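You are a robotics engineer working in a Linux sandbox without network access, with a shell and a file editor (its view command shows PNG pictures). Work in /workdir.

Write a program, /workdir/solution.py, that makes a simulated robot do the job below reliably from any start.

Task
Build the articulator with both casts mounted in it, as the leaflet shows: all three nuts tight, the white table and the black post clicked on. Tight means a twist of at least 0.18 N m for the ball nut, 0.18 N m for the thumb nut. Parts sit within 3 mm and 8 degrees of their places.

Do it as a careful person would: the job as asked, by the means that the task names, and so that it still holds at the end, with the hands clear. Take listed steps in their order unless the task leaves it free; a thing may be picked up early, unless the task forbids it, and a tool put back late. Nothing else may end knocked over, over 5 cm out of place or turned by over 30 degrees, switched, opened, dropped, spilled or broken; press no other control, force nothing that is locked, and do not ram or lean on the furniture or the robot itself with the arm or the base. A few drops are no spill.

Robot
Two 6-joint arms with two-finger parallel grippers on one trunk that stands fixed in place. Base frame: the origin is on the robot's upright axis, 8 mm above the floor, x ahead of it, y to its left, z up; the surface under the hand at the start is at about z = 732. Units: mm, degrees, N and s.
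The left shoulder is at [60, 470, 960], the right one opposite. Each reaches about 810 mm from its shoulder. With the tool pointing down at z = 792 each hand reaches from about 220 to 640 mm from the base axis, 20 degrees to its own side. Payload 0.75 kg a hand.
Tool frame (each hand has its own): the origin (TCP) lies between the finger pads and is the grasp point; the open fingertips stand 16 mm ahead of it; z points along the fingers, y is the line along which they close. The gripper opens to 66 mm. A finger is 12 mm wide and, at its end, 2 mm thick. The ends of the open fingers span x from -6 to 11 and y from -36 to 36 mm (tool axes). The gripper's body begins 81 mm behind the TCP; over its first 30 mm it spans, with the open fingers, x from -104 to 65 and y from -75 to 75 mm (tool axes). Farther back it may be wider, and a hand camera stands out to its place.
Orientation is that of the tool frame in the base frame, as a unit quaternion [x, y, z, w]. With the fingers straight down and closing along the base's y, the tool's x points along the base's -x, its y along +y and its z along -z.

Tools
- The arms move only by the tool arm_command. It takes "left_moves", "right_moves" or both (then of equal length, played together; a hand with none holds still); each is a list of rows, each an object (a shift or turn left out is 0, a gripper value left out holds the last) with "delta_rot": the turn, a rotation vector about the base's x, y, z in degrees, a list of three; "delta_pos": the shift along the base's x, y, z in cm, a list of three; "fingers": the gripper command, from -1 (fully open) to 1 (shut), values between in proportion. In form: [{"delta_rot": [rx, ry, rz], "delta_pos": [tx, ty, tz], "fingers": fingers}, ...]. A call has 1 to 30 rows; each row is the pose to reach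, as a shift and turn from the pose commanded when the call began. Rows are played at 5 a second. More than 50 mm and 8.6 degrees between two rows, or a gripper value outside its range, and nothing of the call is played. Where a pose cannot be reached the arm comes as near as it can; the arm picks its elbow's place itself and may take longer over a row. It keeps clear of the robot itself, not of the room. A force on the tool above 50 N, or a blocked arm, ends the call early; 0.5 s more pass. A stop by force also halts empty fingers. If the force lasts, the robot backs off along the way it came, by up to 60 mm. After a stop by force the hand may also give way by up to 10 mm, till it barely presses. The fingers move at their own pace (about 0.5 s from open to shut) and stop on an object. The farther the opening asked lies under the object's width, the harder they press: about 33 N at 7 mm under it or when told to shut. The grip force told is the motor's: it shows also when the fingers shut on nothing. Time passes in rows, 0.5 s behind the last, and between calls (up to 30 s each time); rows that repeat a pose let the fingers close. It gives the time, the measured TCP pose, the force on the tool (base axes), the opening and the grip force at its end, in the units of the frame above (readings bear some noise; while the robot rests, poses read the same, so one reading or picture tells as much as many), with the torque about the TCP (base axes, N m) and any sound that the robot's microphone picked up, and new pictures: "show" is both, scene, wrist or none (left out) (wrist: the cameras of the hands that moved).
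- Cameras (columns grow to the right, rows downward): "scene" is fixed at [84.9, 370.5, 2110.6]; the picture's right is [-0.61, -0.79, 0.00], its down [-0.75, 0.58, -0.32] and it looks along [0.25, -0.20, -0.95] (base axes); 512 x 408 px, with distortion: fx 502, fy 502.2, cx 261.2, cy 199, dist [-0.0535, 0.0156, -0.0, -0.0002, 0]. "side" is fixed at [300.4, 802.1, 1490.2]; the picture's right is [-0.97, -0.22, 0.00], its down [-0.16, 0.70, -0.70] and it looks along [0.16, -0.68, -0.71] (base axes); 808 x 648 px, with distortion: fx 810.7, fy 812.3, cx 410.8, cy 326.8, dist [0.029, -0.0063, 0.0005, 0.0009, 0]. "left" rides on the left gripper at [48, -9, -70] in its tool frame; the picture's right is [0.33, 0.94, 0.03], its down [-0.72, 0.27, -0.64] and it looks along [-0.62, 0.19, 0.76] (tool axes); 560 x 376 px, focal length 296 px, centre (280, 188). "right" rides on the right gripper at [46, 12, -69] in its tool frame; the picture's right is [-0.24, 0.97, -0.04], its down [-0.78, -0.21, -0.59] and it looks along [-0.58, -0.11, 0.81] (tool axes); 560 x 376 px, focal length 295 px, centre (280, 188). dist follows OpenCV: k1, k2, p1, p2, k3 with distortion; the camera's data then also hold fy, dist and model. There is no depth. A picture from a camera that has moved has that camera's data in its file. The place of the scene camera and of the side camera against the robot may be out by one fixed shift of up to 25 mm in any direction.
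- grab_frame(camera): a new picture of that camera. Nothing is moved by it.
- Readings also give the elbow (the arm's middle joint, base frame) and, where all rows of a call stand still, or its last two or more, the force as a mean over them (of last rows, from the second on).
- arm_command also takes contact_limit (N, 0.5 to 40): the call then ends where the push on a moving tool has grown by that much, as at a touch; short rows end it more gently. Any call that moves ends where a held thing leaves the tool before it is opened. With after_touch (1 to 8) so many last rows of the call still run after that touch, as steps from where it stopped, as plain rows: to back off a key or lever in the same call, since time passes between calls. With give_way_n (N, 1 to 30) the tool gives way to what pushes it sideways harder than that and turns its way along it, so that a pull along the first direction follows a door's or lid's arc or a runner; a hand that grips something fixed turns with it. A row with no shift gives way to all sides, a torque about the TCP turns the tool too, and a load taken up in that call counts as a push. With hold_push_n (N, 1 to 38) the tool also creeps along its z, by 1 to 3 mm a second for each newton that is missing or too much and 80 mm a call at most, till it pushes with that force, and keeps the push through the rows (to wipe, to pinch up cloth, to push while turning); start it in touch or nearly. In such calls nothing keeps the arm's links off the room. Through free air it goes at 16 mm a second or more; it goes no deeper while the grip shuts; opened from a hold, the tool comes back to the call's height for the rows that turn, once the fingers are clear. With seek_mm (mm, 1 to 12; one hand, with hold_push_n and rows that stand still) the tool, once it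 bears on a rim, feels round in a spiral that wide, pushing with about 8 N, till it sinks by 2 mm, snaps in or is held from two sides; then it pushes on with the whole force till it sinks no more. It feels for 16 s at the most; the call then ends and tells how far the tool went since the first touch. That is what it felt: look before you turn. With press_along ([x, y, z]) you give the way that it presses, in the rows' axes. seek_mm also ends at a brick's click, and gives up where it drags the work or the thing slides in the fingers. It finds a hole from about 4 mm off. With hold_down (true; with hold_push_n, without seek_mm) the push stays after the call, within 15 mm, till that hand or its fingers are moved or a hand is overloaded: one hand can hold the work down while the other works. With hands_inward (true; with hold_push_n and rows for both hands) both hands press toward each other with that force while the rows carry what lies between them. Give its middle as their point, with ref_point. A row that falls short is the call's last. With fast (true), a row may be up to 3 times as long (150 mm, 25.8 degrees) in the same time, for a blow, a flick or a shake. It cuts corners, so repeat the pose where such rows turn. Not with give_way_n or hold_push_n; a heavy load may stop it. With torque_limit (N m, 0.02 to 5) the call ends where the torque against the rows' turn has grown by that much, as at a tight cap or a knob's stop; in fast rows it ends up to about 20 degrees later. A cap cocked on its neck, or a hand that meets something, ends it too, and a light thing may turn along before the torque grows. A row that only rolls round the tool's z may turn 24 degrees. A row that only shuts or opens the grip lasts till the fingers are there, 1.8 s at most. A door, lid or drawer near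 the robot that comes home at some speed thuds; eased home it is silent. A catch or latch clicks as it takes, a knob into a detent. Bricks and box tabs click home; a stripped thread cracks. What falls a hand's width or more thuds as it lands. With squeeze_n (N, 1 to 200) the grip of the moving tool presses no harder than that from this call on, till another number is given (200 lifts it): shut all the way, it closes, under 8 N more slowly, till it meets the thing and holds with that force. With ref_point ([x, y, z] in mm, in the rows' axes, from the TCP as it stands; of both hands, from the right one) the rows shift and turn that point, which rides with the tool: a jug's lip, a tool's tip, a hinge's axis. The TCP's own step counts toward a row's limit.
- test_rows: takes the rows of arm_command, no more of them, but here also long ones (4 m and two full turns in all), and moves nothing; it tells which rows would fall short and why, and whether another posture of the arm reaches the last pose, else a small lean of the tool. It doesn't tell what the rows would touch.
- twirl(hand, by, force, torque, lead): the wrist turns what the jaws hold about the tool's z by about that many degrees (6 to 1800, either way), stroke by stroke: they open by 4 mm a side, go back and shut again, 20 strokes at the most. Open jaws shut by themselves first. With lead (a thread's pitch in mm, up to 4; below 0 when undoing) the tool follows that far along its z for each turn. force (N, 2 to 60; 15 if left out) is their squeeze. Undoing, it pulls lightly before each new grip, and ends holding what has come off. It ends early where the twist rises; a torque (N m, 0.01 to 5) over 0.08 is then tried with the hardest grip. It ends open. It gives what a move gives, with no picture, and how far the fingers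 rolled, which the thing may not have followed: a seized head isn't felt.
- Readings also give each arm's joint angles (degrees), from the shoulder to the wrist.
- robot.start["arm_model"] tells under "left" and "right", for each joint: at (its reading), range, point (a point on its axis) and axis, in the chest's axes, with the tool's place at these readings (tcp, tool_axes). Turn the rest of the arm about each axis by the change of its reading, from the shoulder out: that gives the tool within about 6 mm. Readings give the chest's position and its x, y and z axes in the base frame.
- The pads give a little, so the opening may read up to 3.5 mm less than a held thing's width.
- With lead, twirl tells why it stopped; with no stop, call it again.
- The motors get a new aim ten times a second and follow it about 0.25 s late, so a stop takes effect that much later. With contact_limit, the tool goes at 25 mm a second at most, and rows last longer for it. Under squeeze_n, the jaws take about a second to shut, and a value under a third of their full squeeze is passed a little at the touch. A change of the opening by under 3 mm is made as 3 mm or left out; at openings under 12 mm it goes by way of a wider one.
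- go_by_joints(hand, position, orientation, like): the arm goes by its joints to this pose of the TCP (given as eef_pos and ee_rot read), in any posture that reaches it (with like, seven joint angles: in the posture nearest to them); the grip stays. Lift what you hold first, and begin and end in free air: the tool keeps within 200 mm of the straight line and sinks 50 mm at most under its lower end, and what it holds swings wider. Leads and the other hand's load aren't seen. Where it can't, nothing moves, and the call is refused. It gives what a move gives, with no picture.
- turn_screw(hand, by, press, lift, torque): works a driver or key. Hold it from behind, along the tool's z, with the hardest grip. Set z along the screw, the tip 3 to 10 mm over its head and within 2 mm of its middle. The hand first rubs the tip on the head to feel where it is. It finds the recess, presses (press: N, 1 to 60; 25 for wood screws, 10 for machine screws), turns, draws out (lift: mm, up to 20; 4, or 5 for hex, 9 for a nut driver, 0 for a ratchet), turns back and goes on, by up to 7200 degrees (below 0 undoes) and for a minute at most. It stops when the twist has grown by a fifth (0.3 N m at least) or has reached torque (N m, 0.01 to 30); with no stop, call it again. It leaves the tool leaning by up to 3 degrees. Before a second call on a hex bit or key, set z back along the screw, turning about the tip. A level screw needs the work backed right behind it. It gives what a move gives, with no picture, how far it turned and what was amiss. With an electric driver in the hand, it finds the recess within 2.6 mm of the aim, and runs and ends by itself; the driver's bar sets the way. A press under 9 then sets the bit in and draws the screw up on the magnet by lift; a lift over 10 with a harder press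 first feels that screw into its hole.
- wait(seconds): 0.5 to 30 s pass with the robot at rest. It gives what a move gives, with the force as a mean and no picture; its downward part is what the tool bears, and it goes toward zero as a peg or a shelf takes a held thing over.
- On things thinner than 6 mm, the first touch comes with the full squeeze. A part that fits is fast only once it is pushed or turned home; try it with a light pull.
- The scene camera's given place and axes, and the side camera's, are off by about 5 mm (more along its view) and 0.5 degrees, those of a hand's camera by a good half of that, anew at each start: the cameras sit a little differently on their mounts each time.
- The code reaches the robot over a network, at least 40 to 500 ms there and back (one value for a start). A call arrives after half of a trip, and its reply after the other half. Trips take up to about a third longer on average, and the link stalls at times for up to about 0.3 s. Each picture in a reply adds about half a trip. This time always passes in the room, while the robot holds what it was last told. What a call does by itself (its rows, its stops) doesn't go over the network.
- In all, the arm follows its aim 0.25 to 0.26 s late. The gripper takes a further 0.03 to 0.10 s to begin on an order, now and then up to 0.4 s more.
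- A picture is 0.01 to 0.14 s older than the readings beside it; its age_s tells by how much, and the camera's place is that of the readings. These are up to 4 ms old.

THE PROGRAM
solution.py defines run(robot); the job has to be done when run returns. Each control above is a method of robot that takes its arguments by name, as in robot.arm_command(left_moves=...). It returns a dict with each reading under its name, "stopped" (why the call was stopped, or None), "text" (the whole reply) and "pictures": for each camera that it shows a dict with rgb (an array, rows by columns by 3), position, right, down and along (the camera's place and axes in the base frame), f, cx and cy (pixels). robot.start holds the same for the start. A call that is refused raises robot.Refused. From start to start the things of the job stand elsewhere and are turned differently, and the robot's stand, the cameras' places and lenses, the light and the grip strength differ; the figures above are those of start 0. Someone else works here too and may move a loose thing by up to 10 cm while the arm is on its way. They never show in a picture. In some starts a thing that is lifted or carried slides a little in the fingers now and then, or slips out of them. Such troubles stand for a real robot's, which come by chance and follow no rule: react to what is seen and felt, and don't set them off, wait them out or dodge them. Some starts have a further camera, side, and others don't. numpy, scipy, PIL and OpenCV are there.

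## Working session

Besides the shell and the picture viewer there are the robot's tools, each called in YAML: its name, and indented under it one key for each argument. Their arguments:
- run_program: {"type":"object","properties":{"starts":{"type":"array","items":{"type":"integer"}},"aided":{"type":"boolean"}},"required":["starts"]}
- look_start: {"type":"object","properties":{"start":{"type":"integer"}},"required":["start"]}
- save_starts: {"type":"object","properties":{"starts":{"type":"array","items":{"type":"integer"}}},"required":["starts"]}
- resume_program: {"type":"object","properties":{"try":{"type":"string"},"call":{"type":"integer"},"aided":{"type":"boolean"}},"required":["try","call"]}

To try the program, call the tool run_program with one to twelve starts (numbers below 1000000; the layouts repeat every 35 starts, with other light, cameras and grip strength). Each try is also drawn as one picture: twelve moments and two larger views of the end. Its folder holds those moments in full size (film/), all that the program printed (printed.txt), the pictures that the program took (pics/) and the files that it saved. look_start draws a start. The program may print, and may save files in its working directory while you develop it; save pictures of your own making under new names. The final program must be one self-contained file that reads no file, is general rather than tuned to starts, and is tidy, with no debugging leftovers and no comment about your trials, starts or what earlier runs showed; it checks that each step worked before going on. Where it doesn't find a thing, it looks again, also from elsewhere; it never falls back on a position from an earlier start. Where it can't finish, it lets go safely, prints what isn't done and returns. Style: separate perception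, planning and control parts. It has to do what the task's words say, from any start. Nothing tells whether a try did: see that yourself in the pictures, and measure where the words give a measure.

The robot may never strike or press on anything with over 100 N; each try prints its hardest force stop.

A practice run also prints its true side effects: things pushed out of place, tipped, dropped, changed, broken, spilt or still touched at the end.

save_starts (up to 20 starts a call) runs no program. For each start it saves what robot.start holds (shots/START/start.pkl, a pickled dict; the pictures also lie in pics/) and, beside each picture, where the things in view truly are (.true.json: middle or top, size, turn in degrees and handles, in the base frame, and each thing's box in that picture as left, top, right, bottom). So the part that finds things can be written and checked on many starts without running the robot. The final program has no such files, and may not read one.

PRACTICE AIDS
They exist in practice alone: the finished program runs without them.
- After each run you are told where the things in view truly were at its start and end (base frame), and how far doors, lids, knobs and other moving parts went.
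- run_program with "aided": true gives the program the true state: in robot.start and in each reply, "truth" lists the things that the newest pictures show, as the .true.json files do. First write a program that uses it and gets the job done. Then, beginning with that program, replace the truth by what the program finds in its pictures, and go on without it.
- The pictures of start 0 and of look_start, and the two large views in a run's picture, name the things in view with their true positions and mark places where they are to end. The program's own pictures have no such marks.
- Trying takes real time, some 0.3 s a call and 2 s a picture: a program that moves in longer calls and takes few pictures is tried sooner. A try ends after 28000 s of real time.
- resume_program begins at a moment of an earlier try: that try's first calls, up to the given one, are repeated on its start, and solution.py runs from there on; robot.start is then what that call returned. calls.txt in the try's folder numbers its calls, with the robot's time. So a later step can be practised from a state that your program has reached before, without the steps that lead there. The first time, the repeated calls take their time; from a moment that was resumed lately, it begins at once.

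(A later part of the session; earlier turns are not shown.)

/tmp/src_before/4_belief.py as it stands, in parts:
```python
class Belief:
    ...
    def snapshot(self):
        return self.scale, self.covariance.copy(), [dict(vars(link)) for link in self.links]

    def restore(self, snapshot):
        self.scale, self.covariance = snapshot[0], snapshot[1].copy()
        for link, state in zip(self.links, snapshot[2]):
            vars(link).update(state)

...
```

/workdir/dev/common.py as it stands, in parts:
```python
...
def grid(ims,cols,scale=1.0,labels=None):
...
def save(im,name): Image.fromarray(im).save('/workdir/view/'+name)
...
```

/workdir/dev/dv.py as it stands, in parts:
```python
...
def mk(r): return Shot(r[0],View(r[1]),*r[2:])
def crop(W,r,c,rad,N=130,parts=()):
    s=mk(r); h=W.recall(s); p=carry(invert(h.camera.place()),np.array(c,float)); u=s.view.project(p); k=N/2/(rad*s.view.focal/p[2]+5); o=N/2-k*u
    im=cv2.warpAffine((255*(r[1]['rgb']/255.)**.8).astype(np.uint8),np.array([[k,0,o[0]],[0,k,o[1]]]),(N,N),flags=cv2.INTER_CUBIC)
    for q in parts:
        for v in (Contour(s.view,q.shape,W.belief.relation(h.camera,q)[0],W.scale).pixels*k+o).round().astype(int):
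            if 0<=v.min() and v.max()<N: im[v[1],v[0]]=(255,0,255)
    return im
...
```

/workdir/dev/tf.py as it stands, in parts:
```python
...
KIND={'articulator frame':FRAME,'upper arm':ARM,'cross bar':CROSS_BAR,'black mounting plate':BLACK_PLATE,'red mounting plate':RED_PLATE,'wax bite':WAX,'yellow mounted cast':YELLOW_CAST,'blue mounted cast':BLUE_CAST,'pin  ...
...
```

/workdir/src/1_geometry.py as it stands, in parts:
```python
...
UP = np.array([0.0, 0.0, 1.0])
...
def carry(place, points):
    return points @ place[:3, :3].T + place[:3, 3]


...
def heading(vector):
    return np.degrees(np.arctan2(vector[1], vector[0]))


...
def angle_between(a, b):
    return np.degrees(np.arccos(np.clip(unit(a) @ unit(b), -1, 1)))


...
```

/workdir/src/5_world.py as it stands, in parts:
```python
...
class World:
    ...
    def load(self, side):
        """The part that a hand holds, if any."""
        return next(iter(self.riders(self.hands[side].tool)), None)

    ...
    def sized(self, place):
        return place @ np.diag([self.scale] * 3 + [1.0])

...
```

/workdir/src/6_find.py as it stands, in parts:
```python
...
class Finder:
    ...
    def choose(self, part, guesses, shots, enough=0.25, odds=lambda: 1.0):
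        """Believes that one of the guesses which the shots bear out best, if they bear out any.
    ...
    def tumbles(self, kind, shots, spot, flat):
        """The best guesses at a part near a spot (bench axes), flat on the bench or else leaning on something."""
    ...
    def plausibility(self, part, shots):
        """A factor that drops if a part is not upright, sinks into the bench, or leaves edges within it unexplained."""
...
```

```bash
cd /workdir && sed -n '1,/^class BenchMap/p' src/6_find.py
```

```text
WORK_AREA = np.array([[170.0, -600.0], [790.0, 570.0]])
RACK_HEIGHT = 15.5
RACKED = {WAX: (2.0, 0.5), CROSS_BAR: (2.0, 0.5), ARM: (3.0, 3.0)}  # with the doubt of their height and tilt on a rack


def level_grid(area, step):
    return np.stack(np.meshgrid(*[np.arange(*ends, step) for ends in area.T], [0.0], indexing="ij"), axis=-1)[:, :, 0]


def resting(shape, rotation, spot, scale):
    """The place of a shape that is turned so and rests with its middle over a spot."""
    turned = scale * shape.corners @ rotation.T
    return pose(rotation, spot - (*(scale * rotation @ shape.centre)[:2], turned[:, 2].min() * (rotation[2, 2] < 0.99)))


class Finder:
    """Finds parts whose place is not known: colours propose places, and edges confirm one of them."""

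    def __init__(self, world):
        self.world, self.bench = world, None

    def open_pixels(self, shot):
        """Where in a shot neither a finger nor a known part shows, nor what lies beside the bench once that is mapped."""
        world, hand = self.world, self.world.recall(shot)
        back = invert(hand.camera.place())
        mask = cv2.dilate(sum(shot.view.silhouette(*screen[:2]) for screen in hand.finger_screens()), np.ones((9, 9)))
        for part in world.parts:
            if part.kind is not STAND:
                mask |= shot.view.silhouette(part.shape, back @ world.sized(part.place()))
        if self.bench:
            mask |= 1 - self.bench.outline_in(shot.view, back)
        return np.float32(cv2.dilate(mask, np.ones((5, 5))) == 0)

    def tint_map(self, shots, tints, points, expected=0.5):
        """How much more than expected points (bench axes) show these tints in the shots; 0 where they are unseen."""
        votes, weights = 0.0, 0.3
        for shot in shots:
            hand = self.world.recall(shot)
            seen = cv2.transform(np.float32(points), (invert(hand.camera.place()) @ self.world.bench.place())[:3])
            pixels = shot.view.project(seen)
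            tint, shown = cv2.split(shot.view.read(cv2.merge([shot.view.tint(tints, hand.bench_colour),
                                                              self.open_pixels(shot)]), pixels))
            shown = shown * shot.view.contains(pixels) * (seen[..., 2] > 20) / (0.5 + (seen[..., 2] / 500) ** 2)
            votes, weights = votes + shown * (tint - expected), weights + shown
        return np.float32(votes / weights)

    def learn_bench_colour(self, shots):
        for side, hand in self.world.hands.items():
            points = carry(self.world.bench.place(), level_grid(np.array([[300, -500], [600, 500]]), 10.0))
            samples = []
            for shot in (shot for shot in shots if shot.side == side):
                pixels = shot.view.project(carry(invert(self.world.recall(shot).camera.place()), points))
                shown = shot.view.contains(pixels) & (shot.view.read(self.open_pixels(shot), pixels) > 0.9)
                samples.append(shot.view.read(shot.view.image, pixels)[shown])
            hand.bench_colour = np.median(colour_of(np.vstack(samples)), axis=0)

    def support(self, points):
        """The height of the stand's plate at the points that lie over it, else 0."""
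        stand = self.world.part(STAND)
        if not stand.parent:
            return np.zeros(points.shape[:-1])
        corner = stand.shape.solids[0].corners.max(0)
        return corner[2] * np.all(np.abs(carry(invert(stand.local), points)[..., :2]) < corner[:2], axis=-1)

    def propose(self, kind, shots, area, posture, height):
        """The likeliest places (bench axes) for a part in this posture, in groups that differ by yaw alone."""
        patch, tints = kind.look(posture)
        scale, step = self.world.scale, np.clip(patch.radius / 12, 1.5, 4.0)
        rest = self.world.sized(resting(kind.shape, posture, np.zeros(3), scale))
        solids = [carry(rest, solid.corners) for solid in patch.solids]
        widest = max(solids, key=lambda corners: np.ptp(corners[:, 0]) * np.ptp(corners[:, 1]))
        spots = level_grid(area, step)
        spots[..., 2] = self.support(spots) if height is None else height
        tints = self.tint_map(shots, tints, spots + UP * (widest[:, 2].max() - 0.3 * np.ptp(widest[:, 2])))
        half = int(scale * patch.radius / step) + 5
        yaws = np.arange(0, max(kind.period, 1) if abs(posture[2, 2]) > 0.99 else 360, 10 if kind.shape.radius > 60 else 15)
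        scores = []
        for yaw in yaws:
            inside = np.zeros((2 * half + 1,) * 2, np.float32)
            for corners in solids:
                outline = np.int32(8 * ((corners @ rot_z(yaw).T)[:, 1::-1] / step + half))
                cv2.fillConvexPoly(inside, cv2.convexHull(outline), 1, shift=3)
            around = cv2.dilate(inside, cv2.getStructuringElement(cv2.MORPH_ELLIPSE, (7, 7))) - inside
            scores.append(cv2.filter2D(tints, -1, inside / inside.sum() - around / around.sum(), borderType=cv2.BORDER_CONSTANT))
        best, groups = np.max(scores, axis=0), []
        while len(groups) < 4 and best.max() > 0.12:
            cell = np.unravel_index(best.argmax(), best.shape)
            groups.append([resting(kind.shape, rot_z(yaw) @ posture, spots[cell], scale)
                           for yaw, score in zip(yaws, scores) if score[cell] > best[cell] - 0.1])
            best[(np.linalg.norm(spots - spots[cell], axis=-1) < 0.4 * kind.shape.radius) | (best < 0.5 * best[cell])] = 0
        return groups

    def choose(self, part, guesses, shots, enough=0.25, odds=lambda: 1.0):
        """Believes that one of the guesses which the shots bear out best, if they bear out any.

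        A guess is a place in the bench's axes, and by how much its height and its tilt may be off."""
        world, belief = self.world, self.world.belief
        before, riders = belief.snapshot(), [rider for rider in world.riders(part) if rider.kind.period]
        best = enough, before
        for place, (rise, tilt) in guesses:
            level = pose(place[:3, :3].T, world.scale * part.shape.centre * (1, 1, place[2, 2] < 0.99))
            size = 1.5 + part.shape.radius / 40
            belief.restart(part, world.bench, place, spread((size, size, 0.05 + rise), (tilt, tilt, max(tilt, 5.0))), level)
            evidence = sum(world.see(shot, part, 0.15 if riders else 0.4, 0.15) + sum(world.see(shot, rider) for rider in riders)
                           for shot in sorted(shots, key=lambda shot: -self.outlook(shot, part))) / (1 + tilt / 60)
            if evidence > best[0] and evidence * odds() > best[0]:
                best = evidence * odds(), belief.snapshot()
            belief.restore(before)
        belief.restore(best[1])
        return best[0] * (best[1] is not before)

    def outlook(self, shot, part):
        """The share of a part's corners that lie in a shot, clear of the fingers."""
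        hand = self.world.hands[shot.side]
        corners = carry(invert(forward(shot.side, shot.joints + hand.arm.errors[:6]) @ hand.camera.local) @ part.place(),
                        part.shape.corners[::4])
        return np.mean(shot.view.contains(shot.view.project(corners), 10) & ~hidden(corners, hand.finger_screens()))

    def find(self, part, shots):
        """Looks all over the bench for a part that lies as the kit is laid out."""
        kind, batches = part.kind, [shots] if self.world.parts else [[shot] for shot in shots]
        places = [place for batch in batches
                  for group in self.propose(kind, batch, WORK_AREA, rot_y(90 * (kind is POST)),
                                            RACK_HEIGHT if kind in RACKED else None)[:4 if batch is shots else 1]
                  for place in group]
        self.choose(part, product(places, [RACKED.get(kind, (0, 0))]), shots)

    def find_pin(self, shots):
        """Looks for the pin at both ends of its stand, which also settles which way round that stands."""
        pin, stand = self.world.part(PIN), self.world.part(STAND)
        holder, turned = shift(*stand.shape.solids[1].centre[:2], 8.4), stand.local @ pose(rot_z(180))
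        self.choose(pin, product([stand.local @ holder, turned @ holder], [(1.0, 1.0)]), shots, -1.0)
        if pin.known and np.linalg.norm((pin.local - turned @ holder)[:3, 3]) < 30:
            self.world.belief.restart(stand, self.world.bench, turned, spread(1.0, 1.0))

    def find_kit(self, shots):
        for part in self.world.kit:
            if not part.known and part.kind is not PIN:
                self.find(part, shots)
            elif not part.known and self.world.part(STAND).known:
                self.find_pin(shots)

    def find_frame(self, shots, area):
        """Looks for the frame, also by way of the uppermost part on it that is not round."""
        frame = self.world.part(FRAME)
        places = sum(self.propose(FRAME, shots, area, np.eye(3), 0.0), [])
        riders = sorted((rider for rider in self.world.riders(frame) if rider.kind.period), key=lambda rider: rider.local[2, 3])
        for top in riders[-1:]:
            back = invert(pose(rot_z(heading(top.local[:3, 0])), top.local[:3, 3]))
            tops = sum(self.propose(top.kind, shots, area, np.eye(3), top.local[2, 3])[:2], [])
            places += [place @ twin @ back for place in tops for twin in twins(top.kind)]
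        return self.choose(frame, product(places, [(0, 0)]), shots)

    def suspects(self, kind, shots, area):
        """Points over the bench where something unknown of a part's size and colours shows, the likeliest first."""
        heights = np.array([6.0, 14, 24, 36, 50, 68, 88, 110, 135])
        spots, blur = level_grid(area, 3.0) + heights[:, None, None, None] * UP, 0.12 * kind.shape.girth
        layers = np.split(self.tint_map(shots, kind.any_look[1], np.vstack(spots), 0.05), len(heights))
        scores = np.array([cv2.GaussianBlur(layer, (0, 0), blur) - cv2.GaussianBlur(layer, (0, 0), 3 * blur) for layer in layers])
        scores, found = scores * (1 - spots[..., 2] / 400), []
        while len(found) < 3 and scores.max() > 0.04:
            found.append(spots[np.unravel_index(scores.argmax(), scores.shape)])
            scores[np.linalg.norm((spots - found[-1])[..., :2], axis=-1) < 20 + kind.shape.radius] = 0
        if kind in (COLUMN, PIN):  # while they stand, only their tops show well
            found[1:1] = [carry(group[0], kind.shape.centre) for group in self.propose(kind, shots, area, np.eye(3), None)[:2]]
        return found

    def postures(self, kind, count, slant):
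        """Random postures in which a part lies on a face of its hull, or slants off one."""
        random, hull = self.world.random, ConvexHull(kind.shape.corners)
        a, b, c = np.moveaxis(hull.points[hull.simplices], 1, 0)
        areas = np.linalg.norm(np.cross(b - a, c - a), axis=1)
        ups = -hull.equations[random.choice(len(areas), count, p=areas / areas.sum()), :3]
        ups[::8] = UP
        ups = unit(ups + slant * random.normal(size=ups.shape))
        if kind in (COLUMN, CROSS_BAR, WAX):  # alike at top and bottom
            ups[:, 2] = np.abs(ups[:, 2])
        aheads = unit(np.cross(random.normal(size=ups.shape), ups))
        return np.stack([aheads, np.cross(ups, aheads), ups], axis=1)

    def coverage(self, shot, kind, spot, rotations, centres):
        """How much more of a part's colours there is inside its silhouette than around it, for each rotation at its centres."""
        hand, view, (shape, tints) = self.world.recall(shot), shot.view, kind.any_look
        back = invert(hand.camera.place()) @ self.world.bench.place()
        cell = min(shape.radius / 14, shape.girth / 7)
        half, middle, zoom = int(1.3 * shape.radius / cell) + 3, view.project(carry(back, spot)), carry(back, spot)[2] / view.focal / cell
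        tint = cv2.GaussianBlur((view.tint(tints, hand.bench_colour) - 0.3) * self.open_pixels(shot), (0, 0), 0.4 / zoom)
        tint = cv2.warpAffine(tint, np.column_stack([zoom * np.eye(2), 2 * half - zoom * middle]), (4 * half, 4 * half))
        scores = []
        for rotation, points in zip(rotations, centres):
            inside = np.zeros((2 * half + 1,) * 2, np.float32)
            for solid in shape.solids:
                corners = carry(back, spot + self.world.scale * (solid.corners - shape.centre) @ rotation.T)
                cv2.fillConvexPoly(inside, cv2.convexHull(np.int32(8 * (zoom * (view.project(corners) - middle) + half))), 1, shift=3)
            around = cv2.dilate(inside, disc(2)) - inside
            matches = cv2.filter2D(tint, -1, inside / inside.sum() - around / around.sum(), borderType=cv2.BORDER_CONSTANT)
            scores.append(view.read(matches, zoom * (view.project(carry(back, points[None])) - middle) + 2 * half)[0])
        return np.array(scores)

    def tumbles(self, kind, shots, spot, flat):
        """The best guesses at a part near a spot (bench axes), flat on the bench or else leaning on something."""
        shape, scale = kind.shape, self.world.scale
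        rotations = self.postures(kind, (1200 if kind.period else 600) // (1 + flat), 0.0 if flat else 0.35)
        reach = 8 + 0.9 * shape.radius - 0.4 * shape.girth
        grid = level_grid(spot[:2] + [[-reach], [reach]], shape.girth / 8).reshape(-1, 3)
        lowest = np.array([carry(resting(shape, turn, np.zeros(3), scale), scale * shape.centre)[2:] for turn in rotations])
        heights = lowest + self.support(spot) if flat else np.maximum(lowest, spot[2] - 20) + (0, 7, 15, 24)
        centres = np.float32(grid + heights[..., None, None] * UP).reshape(len(rotations), -1, 3)
        scores = sum(self.coverage(shot, kind, spot, rotations, centres) for shot in shots)
        best, guesses = scores.max(axis=1), []
        while len(guesses) < 16 and best.max() > max(0.0, 0.5 * scores.max()):
            rotation, centre = rotations[best.argmax()], centres[best.argmax(), scores[best.argmax()].argmax()]
            guesses.append((pose(rotation, centre - scale * rotation @ shape.centre), (0.7, 0.7) if flat else (4.0, 9.0)))
            best[np.sum(rotations * rotation, axis=1)[:, 0 if kind.period else 2:].min(axis=1) > 0.94] = 0
        return guesses

    def plausibility(self, part, shots):
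        """A factor that drops if a part is not upright, sinks into the bench, or leaves edges within it unexplained."""
        world, unexplained = self.world, []
        for shot in shots:
            hand = world.recall(shot)
            place = invert(hand.camera.place()) @ part.place()
            edges = np.linalg.norm(shot.view.grain, axis=2) ** 2 * shot.view.silhouette(part.shape, world.sized(place))
            drawn = np.zeros(edges.shape, np.uint8)
            drawn[tuple(np.rint(Contour(shot.view, part.shape, place, world.scale).pixels).astype(int).T[::-1])] = 1
            unexplained.append(edges[cv2.dilate(drawn, disc(4)) == 0].sum() / (edges.sum() + 1))
        sunk = -carry(world.sized(part.local), part.shape.corners)[:, 2].min()
        return (1 - 0.7 * np.median(unexplained)) * np.interp(sunk, (2, 6), (1, 0.6)) * (1 if part.local[2, 2] > 0.98 else 0.92)

    def find_tumbled(self, part, shots, spot):
        """Looks for a part in any posture, in close shots of a spot."""
        guesses = self.tumbles(part.kind, shots, spot, True) + self.tumbles(part.kind, shots, spot, False)
        for group in self.propose(part.kind, shots, spot[:2] + [[-45], [45]], np.eye(3), None)[:2 * (part.kind in (COLUMN, PIN))]:
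            guesses.append((group[0], (2.0, 0.7)))
        return self.choose(part, guesses, shots, 0.15, lambda: self.plausibility(part, shots))


def disc(radius):
    return cv2.getStructuringElement(cv2.MORPH_ELLIPSE, (2 * radius + 1,) * 2)


class BenchMap:
```

```bash
cd /workdir/dev && cat dv.py tb.py | head -70; sed -n '/^ARM = /,/^[A-Z_]* = Kind/p' ../src/2_shapes.py | head -12; sed -n '/^class Shape/,/^def /p' ../src/2_shapes.py | head -60
```

```text
"""dv.py kind: crops of dropped parts"""
from tf import *
def samples(pat='036'):
    for fn in sorted(glob.glob(f'/workdir/runs/{pat}*/d0*.pkl')):
        P,i,spot,far,near,T=pickle.load(open(fn,'rb'))
        yield fn.split('_start')[1][:-4],P,P.world.kit[i],spot,far,near,T
def finder(P):
    B=P.bench; B.ground=cv2.erode(cv2.morphologyEx(B.bare|np.uint8(B.heights==RACK_HEIGHT),cv2.MORPH_CLOSE,disc(20)),disc(2)); F=Finder(P.world); F.bench=B; return F
def mk(r): return Shot(r[0],View(r[1]),*r[2:])
def crop(W,r,c,rad,N=130,parts=()):
    s=mk(r); h=W.recall(s); p=carry(invert(h.camera.place()),np.array(c,float)); u=s.view.project(p); k=N/2/(rad*s.view.focal/p[2]+5); o=N/2-k*u
    im=cv2.warpAffine((255*(r[1]['rgb']/255.)**.8).astype(np.uint8),np.array([[k,0,o[0]],[0,k,o[1]]]),(N,N),flags=cv2.INTER_CUBIC)
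    for q in parts:
        for v in (Contour(s.view,q.shape,W.belief.relation(h.camera,q)[0],W.scale).pixels*k+o).round().astype(int):
            if 0<=v.min() and v.max()<N: im[v[1],v[0]]=(255,0,255)
    return im
if __name__=='__main__':
    ims=[];lab=[]
    for n,P,p,spot,far,near,T in sorted(samples(),key=lambda s:s[2].kind.name):
        if near and any(a in p.kind.name for a in sys.argv[1:]) and T['tilt']>20:
            for r in near[:2]: ims.append(crop(P.world,r,T['centre'],p.shape.radius)); lab.append(f"{n} {T['tilt']}")
    save(grid(ims,10,1,lab),'a.png')
from dv import *
from multiprocessing import Pool
def one(a):
    n,P,p,spot,far,near,T=a
    W=P.world; F=finder(P); c=T['centre']-W.bench_height*UP; t=time.time()
    L=[s for s in F.suspects(p.kind,[mk(r) for r in far],np.clip(spot[:2]+[[-200],[200]],*WORK_AREA)) if np.linalg.norm((s-c)[:2])<p.shape.radius]+[c]
    shots=[mk(r) for r in near]; G=F.tumbles(p.kind,shots,L[0],True)+F.tumbles(p.kind,shots,L[0],False); before=W.belief.snapshot(); R=[]
    for i,g in enumerate(G):
        e=F.choose(p,[g],shots,-9,lambda:F.plausibility(p,shots)); Q=W.sized(p.local)
        R.append((e,'FL'[g[1][1]>2],angle_between(Q[:3,2],UP),carry(Q,p.shape.corners)[:,2].min(),carry(Q,p.shape.centre)-c,W.belief.snapshot(),Q[:3,2])); W.belief.restore(before)
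    if not R: return f"{n} {p.kind.name} none",None
    R.sort(key=lambda r:-r[0]); good=abs(R[0][2]-T['tilt'])<8 and np.linalg.norm(R[0][4])<16; b=[r for r in R if angle_between(r[6],R[0][6])>25][:1]
    W.belief.restore(R[0][5]); fm=lambda r:f'{r[0]:.2f} {r[1]} t{r[2]:.0f} z{r[3]:.0f}'
    pickle.dump((W,W.kit.index(p),near),open(f'/tmp/tb_{n.replace("/","_")}.pkl','wb'))
    return f"{'ok' if good else 'BAD'} {n} {p.kind.name} T{T['tilt']} | "+fm(R[0])+' | '+' '.join(map(fm,b)),crop(W,near[0],T['centre'],p.shape.radius*1.2,130,[p])
if __name__=='__main__':
    A=[s for s in sorted(samples(),key=lambda s:s[2].kind.name) if s[5] and (len(sys.argv)<2 or any(a in s[2].kind.name or a==s[0] for a in sys.argv[1:]))]
    O=Pool(2).map(one,A,1)
    for t,im in O: print(t)
    save(grid([im for t,im in O if im is not None],11,1,[t.split()[0][0]+t.split()[1] for t,im in O if im is not None]),'a.png')
ARM = Kind("upper arm", upper_arm_shape(), 360, "navy sky")
THUMB_NUT = Kind("thumb nut", thumb_nut_shape(), 0, "black")
```

```bash
cd /workdir/dev && sed -n '/^class Shape/,/^def /p' ../src/1_geometry.py | head -50; sed -n '/^def upper_arm_shape/,/^def /p;/^class Kind/,/^FRAME/p' ../src/2_shapes.py; cat > tg.py <<'E'
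"""tg.py run_start n ...: all guesses of find_tumbled"""
from dv import *
ims=[];lab=[]
for a in sys.argv[1:]:
    if 'start' in a: r=sorted(glob.glob(f'/workdir/runs/*{a}'))[-1]; continue
    F,p,raws,spot,T=pickle.load(open(f'{r}/f{int(a):04d}.pkl','rb')); W=F.world; shots=[mk(x) for x in raws]
    G=F.tumbles(p.kind,shots,spot,True)+F.tumbles(p.kind,shots,spot,False); before=W.belief.snapshot(); R=[]
    for g in G:
        e=F.choose(p,[g],shots,-9); Q=W.sized(p.local); R.append((e*F.plausibility(p,shots),e,'FL'[g[1][1]>2],angle_between(Q[:3,2],UP),heading(Q[:3,0]),carry(Q,p.shape.centre),W.belief.snapshot())); W.belief.restore(before)
    R.sort(key=lambda r:-r[0]); print(a,spot,[(t['centre'],t['yaw'],t.get('tilt')) for t in T if KIND.get(t['name']) is p.kind])
    print(' | '.join(f'{x[0]:.2f} {x[1]:.2f} {x[2]} t{x[3]:.0f} y{x[4]:.0f} {x[5].round()}' for x in R[:7]),len(R))
    W.belief.restore(R[0][-1])
    for x in raws: ims.append(crop(W,x,[t['centre'] for t in T if KIND.get(t['name']) is p.kind][0],p.shape.radius*1.2,330,[p])); lab.append(a)
save(grid(ims,3,1,lab),'a.png')
E
rm -f ../view/a.png; OPENBLAS_NUM_THREADS=1 python tg.py 037_start130 662 761 037_start129 161
```

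```text
class Shape:
    """Convex bodies and marks, with sample points along all their edges."""

    STEP = 2.0

    def __init__(self, pieces):
        self.solids = [piece for piece in pieces if isinstance(piece, Solid)]
        self.corners = np.vstack([solid.corners for solid in self.solids])
        self.bounds = self.corners.min(0), self.corners.max(0)
        self.centre = sum(self.bounds) / 2
        self.radius = np.linalg.norm(self.corners - self.centre, axis=1).max()
        self.height = self.corners[:, 2].max()
        self.body = max(self.solids, key=lambda solid: solid.hull.volume)
        self.girth = np.median(np.ptp(self.body.corners, axis=0))
        samples = [np.concatenate(column) for column in zip(*map(self.sample, pieces))]
        self.points, self.steps, self.first, self.second, self.outline, self.crease = samples

    def sample(self, piece):
        starts, ends, first, second = piece.edges()
        counts = np.ceil(np.linalg.norm(ends - starts, axis=1) / self.STEP).astype(int)
        edge = np.repeat(np.arange(len(counts)), counts)
        steps = ((ends - starts) / counts[:, None])[edge]
        points = starts[edge] + steps * (np.arange(len(edge)) - (np.cumsum(counts) - counts)[edge] + 0.5)[:, None]
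        sharp = (np.sum(first * second, axis=1) < 0.75) | isinstance(piece, Mark)
        bare = np.ones(len(points), bool)
        for other in self.solids:
            if other is not piece and isinstance(piece, Solid):
                bare &= other.distance(points) > 0.02
        columns = points, steps, first[edge], second[edge], np.full(len(edge), piece.outline), piece.crease * sharp[edge]
        return [column[bare] for column in columns]

    def weights_from(self, eye):
        """How well each edge sample shows from a point, but for what stands before it."""
        rays = eye - self.points
        first, second = np.sum(rays * self.first, axis=1) > 0, np.sum(rays * self.second, axis=1) > 0
        return np.where(first != second, self.outline, self.crease * first)


def ring(radius, z, x=0.0, y=0.0, count=24):
def upper_arm_shape(bar=(66.5, 12.5, 12.9, 8.6), hinge=(53.1, 54.1, 8.7, 14.5), stem=(13.5, -66.3, 9.5, 8.9),
                    peg_y=17.4, hole=3.3, pin_y=-54.1, stud=(1.9, 20.8)):
    pieces = [slab(bar[0], hinge[1] - bar[1], hinge[1] + bar[1], FOOT, bar[2], bar[3], crease=0.2),
              slab(stem[0], stem[1], hinge[1], FOOT, stem[2], stem[3], crease=0.2),
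              drum(stud[0], bar[2], stud[1], 0, hinge[1], 10, outline=0.4)]
    pieces += [Mark(ring(hinge[2], hinge[3], side * hinge[0], hinge[1])) for side in (-1, 1)]
    return pieces + [Mark(ring(hole, stem[2], 0, y, 16), 0.7) for y in (-peg_y, 0, peg_y, pin_y)]


def table_shape(radius=14.4, rim=11.6, face=14.0, height=12.4):
class Kind:
    """What the parts of one sort have in common.

    It looks the same after a turn of `period` about z, or after any turn if that is 0. `tints` are its
    colours. While it is upright, it may be known better by those of its `top`, or of a `patch` there."""

    def __init__(self, name, pieces, period, tints, top=None, patch=None):
        self.name, self.shape, self.period = name, Shape(pieces), period
        self.any_look = self.shape, tints.split()
        self.upright_look = Shape([patch]) if patch else self.shape, (top or tints).split()

    def look(self, place):
        """The shape and the tints by which the part stands out at a place."""
        return self.upright_look if upright(place) else self.any_look


def twins(kind):
    """The turns about its z that leave a part as it is."""
    return np.array([pose(rot_z(yaw)) for yaw in range(0, 360, kind.period or 15)])


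PALE = "white steel floor"
FRAME = Kind("frame", frame_shape(), 360, "navy")
662 [416.9 -16.   14. ] [([393.0, -67.0, 759.0], 123.0, 177)]
0.74 0.83 F t1 y-57 [391. -74.  15.] | 0.07 0.14 F t143 y122 [398. -64.  40.] | -0.03 -0.07 L t140 y122 [393. -58.  50.] | -0.06 -0.13 L t152 y116 [395. -67.  45.] | -0.06 -0.20 L t119 y125 [407. -54.  58.] | -0.07 -0.16 L t156 y126 [393. -68.  32.] | -0.07 -0.16 L t173 y124 [399. -68.  40.] 32
761 [ 531.6 -534.     6. ] [([537.0, -486.0, 751.0], -179.0, 175)]
0.91 0.96 F t3 y0 [ 530. -495.   12.] | 0.82 0.86 L t4 y0 [ 530. -495.   13.] | 0.81 0.85 L t4 y0 [ 530. -495.   13.] | 0.66 1.04 L t175 y-180 [ 530. -494.    3.] | 0.50 0.53 L t8 y-1 [ 530. -495.   13.] | 0.42 0.66 F t175 y-180 [ 530. -494.    4.] | 0.16 0.44 L t165 y179 [ 532. -494.    5.] 30
161 [504.5  95.2   6. ] [([516.0, 144.0, 755.0], 101.0, 0)]
0.00 0.00 F t0 y-83 [524. 131.   5.] | -0.01 -0.02 F t0 y102 [521. 128.   5.] | -0.03 -0.07 L t39 y-78 [521. 119.  34.] | -0.07 -0.13 L t78 y-14 [516.  99.  41.] | -0.15 -0.25 L t95 y169 [503. 102.  35.] | -0.17 -0.39 L t86 y80 [500. 104.  64.] | -0.17 -0.34 L t50 y159 [505.  99.  50.] 32
```

View /workdir/view/a.png

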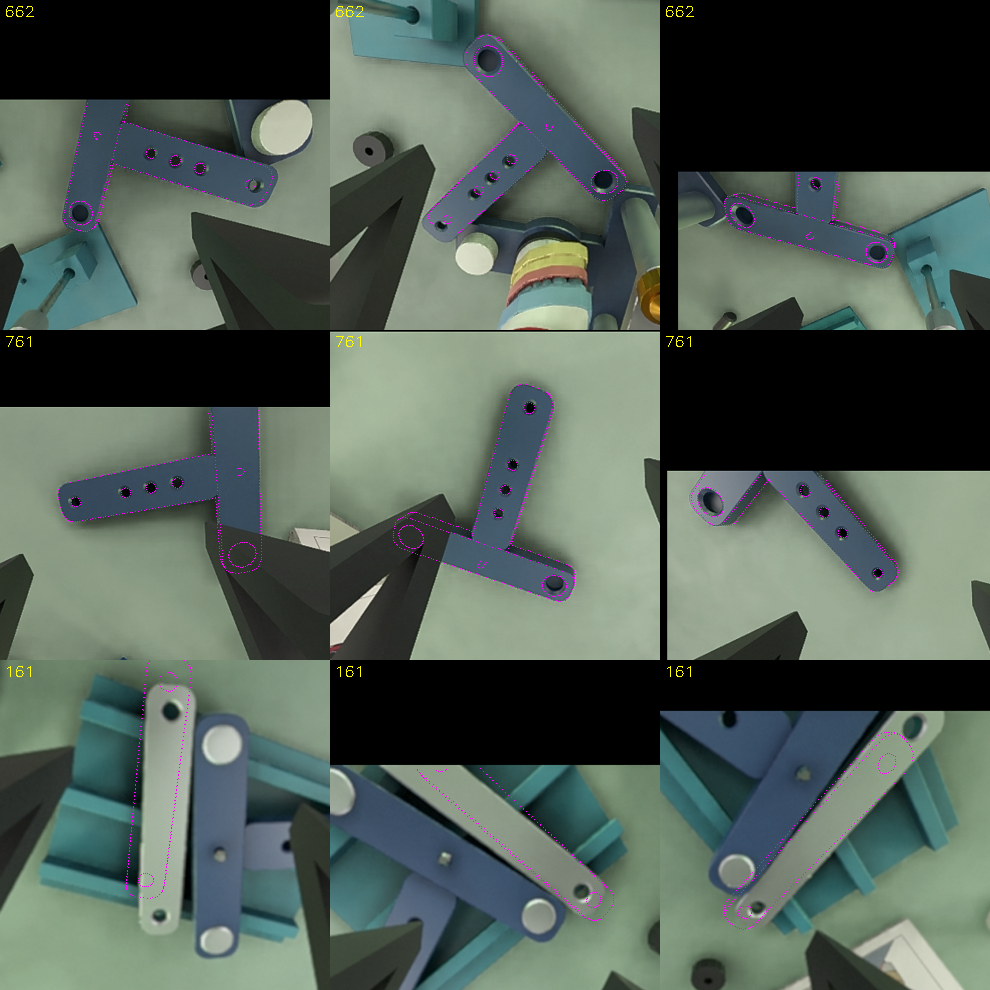

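```bash
cd /workdir && cp dev/sol.py dev/sol_037.py && cat dev/ed.py && sed -n '/^class Mark/,/^class Shape/p' src/1_geometry.py && grep -n "FOOT" src/2_shapes.py | head -5 && grep -n "Mark(.*-1\|under" src/2_shapes.py && sed -n '/^class World/,$p' src/5_world.py
```

```text
def sub(fn,*pairs):
    fn='/workdir/src/'+fn if '/' not in fn else fn
    s=open(fn).read()
    for a,b in pairs:
        assert s.count(a)==1,(fn,a,s.count(a)); s=s.replace(a,b)
    open(fn,'w').write(s)
def between(fn,a,b,new):
    fn='/workdir/src/'+fn; s=open(fn).read(); i=s.index(a); j=s.index(b,i+1) if b else len(s); open(fn,'w').write(s[:i]+new+s[j:])
class Mark:
    """A closed line that shows on a level face, such as the rim of a hole."""

    def __init__(self, corners, crease=1.0, facing=UP):
        self.corners, self.facing = corners, facing
        self.outline, self.crease = 0.0, crease

    def edges(self):
        normals = np.tile(self.facing, (len(self.corners), 1))
        return self.corners, np.roll(self.corners, 1, axis=0), normals, normals


class Shape:
5:FOOT = 1.0  # a chamfered bottom edge shows this far above the underside
10:    pieces = [slab(bar[0], rod[1] - bar[1], rod[1] + bar[1], FOOT, height, bar[2], crease=0.1),
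11:              slab(stem[0], stem[1], rod[1], FOOT, height, stem[2], crease=0.1),
12:              drum(disc, FOOT, height, count=48, crease=0.1),
31:    return [*puck(radius, FOOT, rim, face, height, outline=0.3, shown=(0.2, 0.7)), *bore_marks(bore, height, 3.0)]
3:# toward -y. Its origin lies under its middle. The kit's common size factor is measured at run time.
5:FOOT = 1.0  # a chamfered bottom edge shows this far above the underside
97:    pieces += [Mark(ring(hinge[2], hinge[3], side * hinge[0], hinge[1])) for side in (-1, 1)]
class World:
    """What is known of the bench, the parts and the hands."""

    def __init__(self, start):
        self.belief = Belief()
        self.random = np.random.default_rng(0)
        self.hands = {side: Hand(self.belief, side, start) for side in SHOULDER}
        self.bench = Link(self.belief, None, shift(z=738.0), spread((0, 0, 9.0), 0))
        self.kit = [Part(self.belief, kind) for kind in KIT]

    @property
    def parts(self):
        """The parts whose place is known."""
        return [part for part in self.kit if part.known]

    def part(self, kind):
        return next(part for part in self.kit if part.kind is kind)

    def riders(self, base):
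        return [part for part in self.kit if part.parent is base]

    def load(self, side):
        """The part that a hand holds, if any."""
        return next(iter(self.riders(self.hands[side].tool)), None)

    @property
    def scale(self):
        return self.belief.scale

    @property
    def bench_height(self):
        return self.bench.local[2, 3]

    def sized(self, place):
        return place @ np.diag([self.scale] * 3 + [1.0])

    def recall(self, shot):
        """Puts the hand that took a shot back into that posture, and returns it."""
        hand = self.hands[shot.side]
        hand.take_posture(shot.joints, shot.ways, shot.opening)
        return hand

    def absorb(self, camera, link, fit, centre, radius, blur=0.0009):
        """Corrects the belief by a fit, allowing for edges that show a little off their true place."""
        place, slopes = self.belief.appearance(camera, link)
        if not isinstance(link, Part):
            slopes[:, 0] = 0
        ray = centre - invert(place)[:3, 3]
        blur = blur * np.linalg.norm(ray)
        floor = block_diag(blur ** 2 * (np.eye(3) + np.outer(ray, ray) / radius ** 2), (1.5 * blur / radius) ** 2 * np.eye(3))
        about = adjoint(pose(None, centre))
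        damping = np.linalg.inv(np.eye(6) + fit.information @ about @ floor @ about.T)
        self.belief.correct(slopes, damping @ fit.information, damping @ fit.pull)

    def see_fingers(self, shot):
        """Finds the camera's seat on the hand from the fingers in its picture."""
        hand = self.recall(shot)
        both = Shape([Solid(solid.corners + (0, side * shot.opening / 2, 0), outline=solid.outline)
                      for side, shape in FINGERS.items() for solid in shape.solids])
        place, slopes = self.belief.relation(hand.camera, hand.tool)
        fit = fit_shape(shot.view, both, place, self.belief.doubt(slopes), 1.0, [], self.random)
        if fit and fit.quality > 0.55:
            self.absorb(hand.camera, hand.tool, fit, np.zeros(3), shot.opening / 2)
        return fit

    def screens(self, hand, part):
        back = invert(hand.camera.place())
        middle = carry(back @ part.place(), part.shape.centre)
        screens = hand.finger_screens()
        for other in self.parts:
            place = back @ self.sized(other.place())
            aside = np.linalg.norm(np.cross(carry(place, other.shape.centre), unit(middle)))
            if other is not part and aside < other.shape.radius + part.shape.radius:
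                screens.append((other.shape, place, -0.3))
        return screens

    def match(self, shot, part, slack=spread(0.3, 0.3)):
        """Fits a part to a shot near its believed place, without changing the belief."""
        hand = self.recall(shot)
        place, slopes = self.belief.appearance(hand.camera, part)
        middle = carry(place, part.shape.centre)
        if middle[2] < 30 or not shot.view.contains(shot.view.project(middle), -part.shape.radius * 250 / middle[2]):
            return None
        covariance = self.belief.doubt(slopes) + np.diag(slack ** 2)
        return fit_shape(shot.view, part.shape, place, covariance, self.scale, self.screens(hand, part), self.random)

    def likeness(self, shot, part, place):
        """How much more of a part's colours there is inside its outline than around it."""
        hand, view, (patch, tints) = self.hands[shot.side], shot.view, part.kind.look(part.place())
        inside = view.silhouette(patch, self.sized(place))
        around = cv2.dilate(inside, np.ones((9, 9))) - cv2.dilate(inside, np.ones((3, 3)))
        screens = [screen[:2] for screen in self.screens(hand, part) if screen[0] is not STAND.shape]
        tint, shares = view.tint(tints, hand.bench_colour), []
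        for mask, behind in ((inside, carry(self.sized(place), patch.corners)), (around, None)):
            shown = (mask > 0) & (sum(view.silhouette(*screen, behind) for screen in screens) == 0)
            shares.append(tint[shown].sum() / max(shown.sum(), 0.3 * mask.sum(), 1))
        return shares[0] - shares[1]

    def see(self, shot, part, least_share=0.3, least_likeness=None):
        """Corrects the belief by what a shot shows of a part.

        Returns the evidence that the part is there: negative if it is missing, 0 if it cannot show."""
        fit = self.match(shot, part)
        if fit is None or fit.share < least_share:
            return 0.0
        mirrors_bench = part.kind in (COLUMN, PIN) and not upright(part.place())
        evidence = fit.quality - (0.24 if mirrors_bench else 0.36)
        if least_likeness is not None and (part.kind is not PIN or mirrors_bench):
            likeness = self.likeness(shot, part, fit.place) - least_likeness / (1 + mirrors_bench)
            evidence = min(evidence, likeness) if min(evidence, likeness) < 0 else evidence + 0.3 * likeness
        if evidence > 0:
            radius = self.scale * np.ptp(part.shape.corners[:, 0]) / 2
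            self.absorb(self.hands[shot.side].camera, part, fit, self.scale * part.shape.centre, radius,
                        0.004 if part.kind is STAND else 0.0009)
        return fit.share * evidence

    def prominence(self, shot, part):
        hand = self.recall(shot)
        place = invert(hand.camera.place()) @ part.place()
        return Contour(shot.view, part.shape, place, self.scale, self.screens(hand, part)).weights.sum()

    def leeway(self, part):
        """How far a part may have moved unnoticed, along and about the axes of a place in it."""
        centre = self.scale * part.shape.centre
        if part.parent is self.bench:
            return spread((5.0, 5.0, 0), (0, 0, 6.0)), pose(part.local[:3, :3].T, centre)
        if isinstance(part.parent, Part):
            return spread(2.5, 4.0), pose(None, centre)
        return spread((2.5, 0.3, 2.5), (3.0, 6.0, 2.0)), invert(part.local) @ pose(None, FINGERTIP)

    def watch(self, shot, part):
        """Like see, for a part with all that is on it. It follows one that was pushed a little, or slid or swung in the fingers."""
        members = sorted([part, *self.riders(part)], key=lambda member: -self.prominence(shot, member))[:7]
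        least = (0.3, 0.1) if part.parent is self.bench and part.kind is not FRAME else (0.1, None)
        swings = (15, -15, 30, -30, 45, -45, 60, -60) if part.parent is self.recall(shot).tool and part.shape.radius > 25 else ()
        before, best, pads = self.belief.snapshot(), None, pose(None, FINGERTIP - 4 * UP)
        for share, swing in [(0.0, 0), (0.3, 0), (1.0, 0)] + [(1.0, swing) for swing in swings]:
            if swing and best[0] > 0.17:
                break
            part.local = pads @ pose(rot_y(swing)) @ invert(pads) @ part.local
            deviations, about = self.leeway(part)
            self.belief.loosen(part, share * deviations, about)
            evidence = sum(self.see(shot, member, *least * (member is part)) for member in members)
            if not best or evidence > (1 + 0.16 * share) * max(best[0], 0) + (0.05 if swing else 0.015):
                best = evidence, self.belief.snapshot()
            self.belief.restore(before)
        self.belief.restore(best[1])
        return best[0]
```

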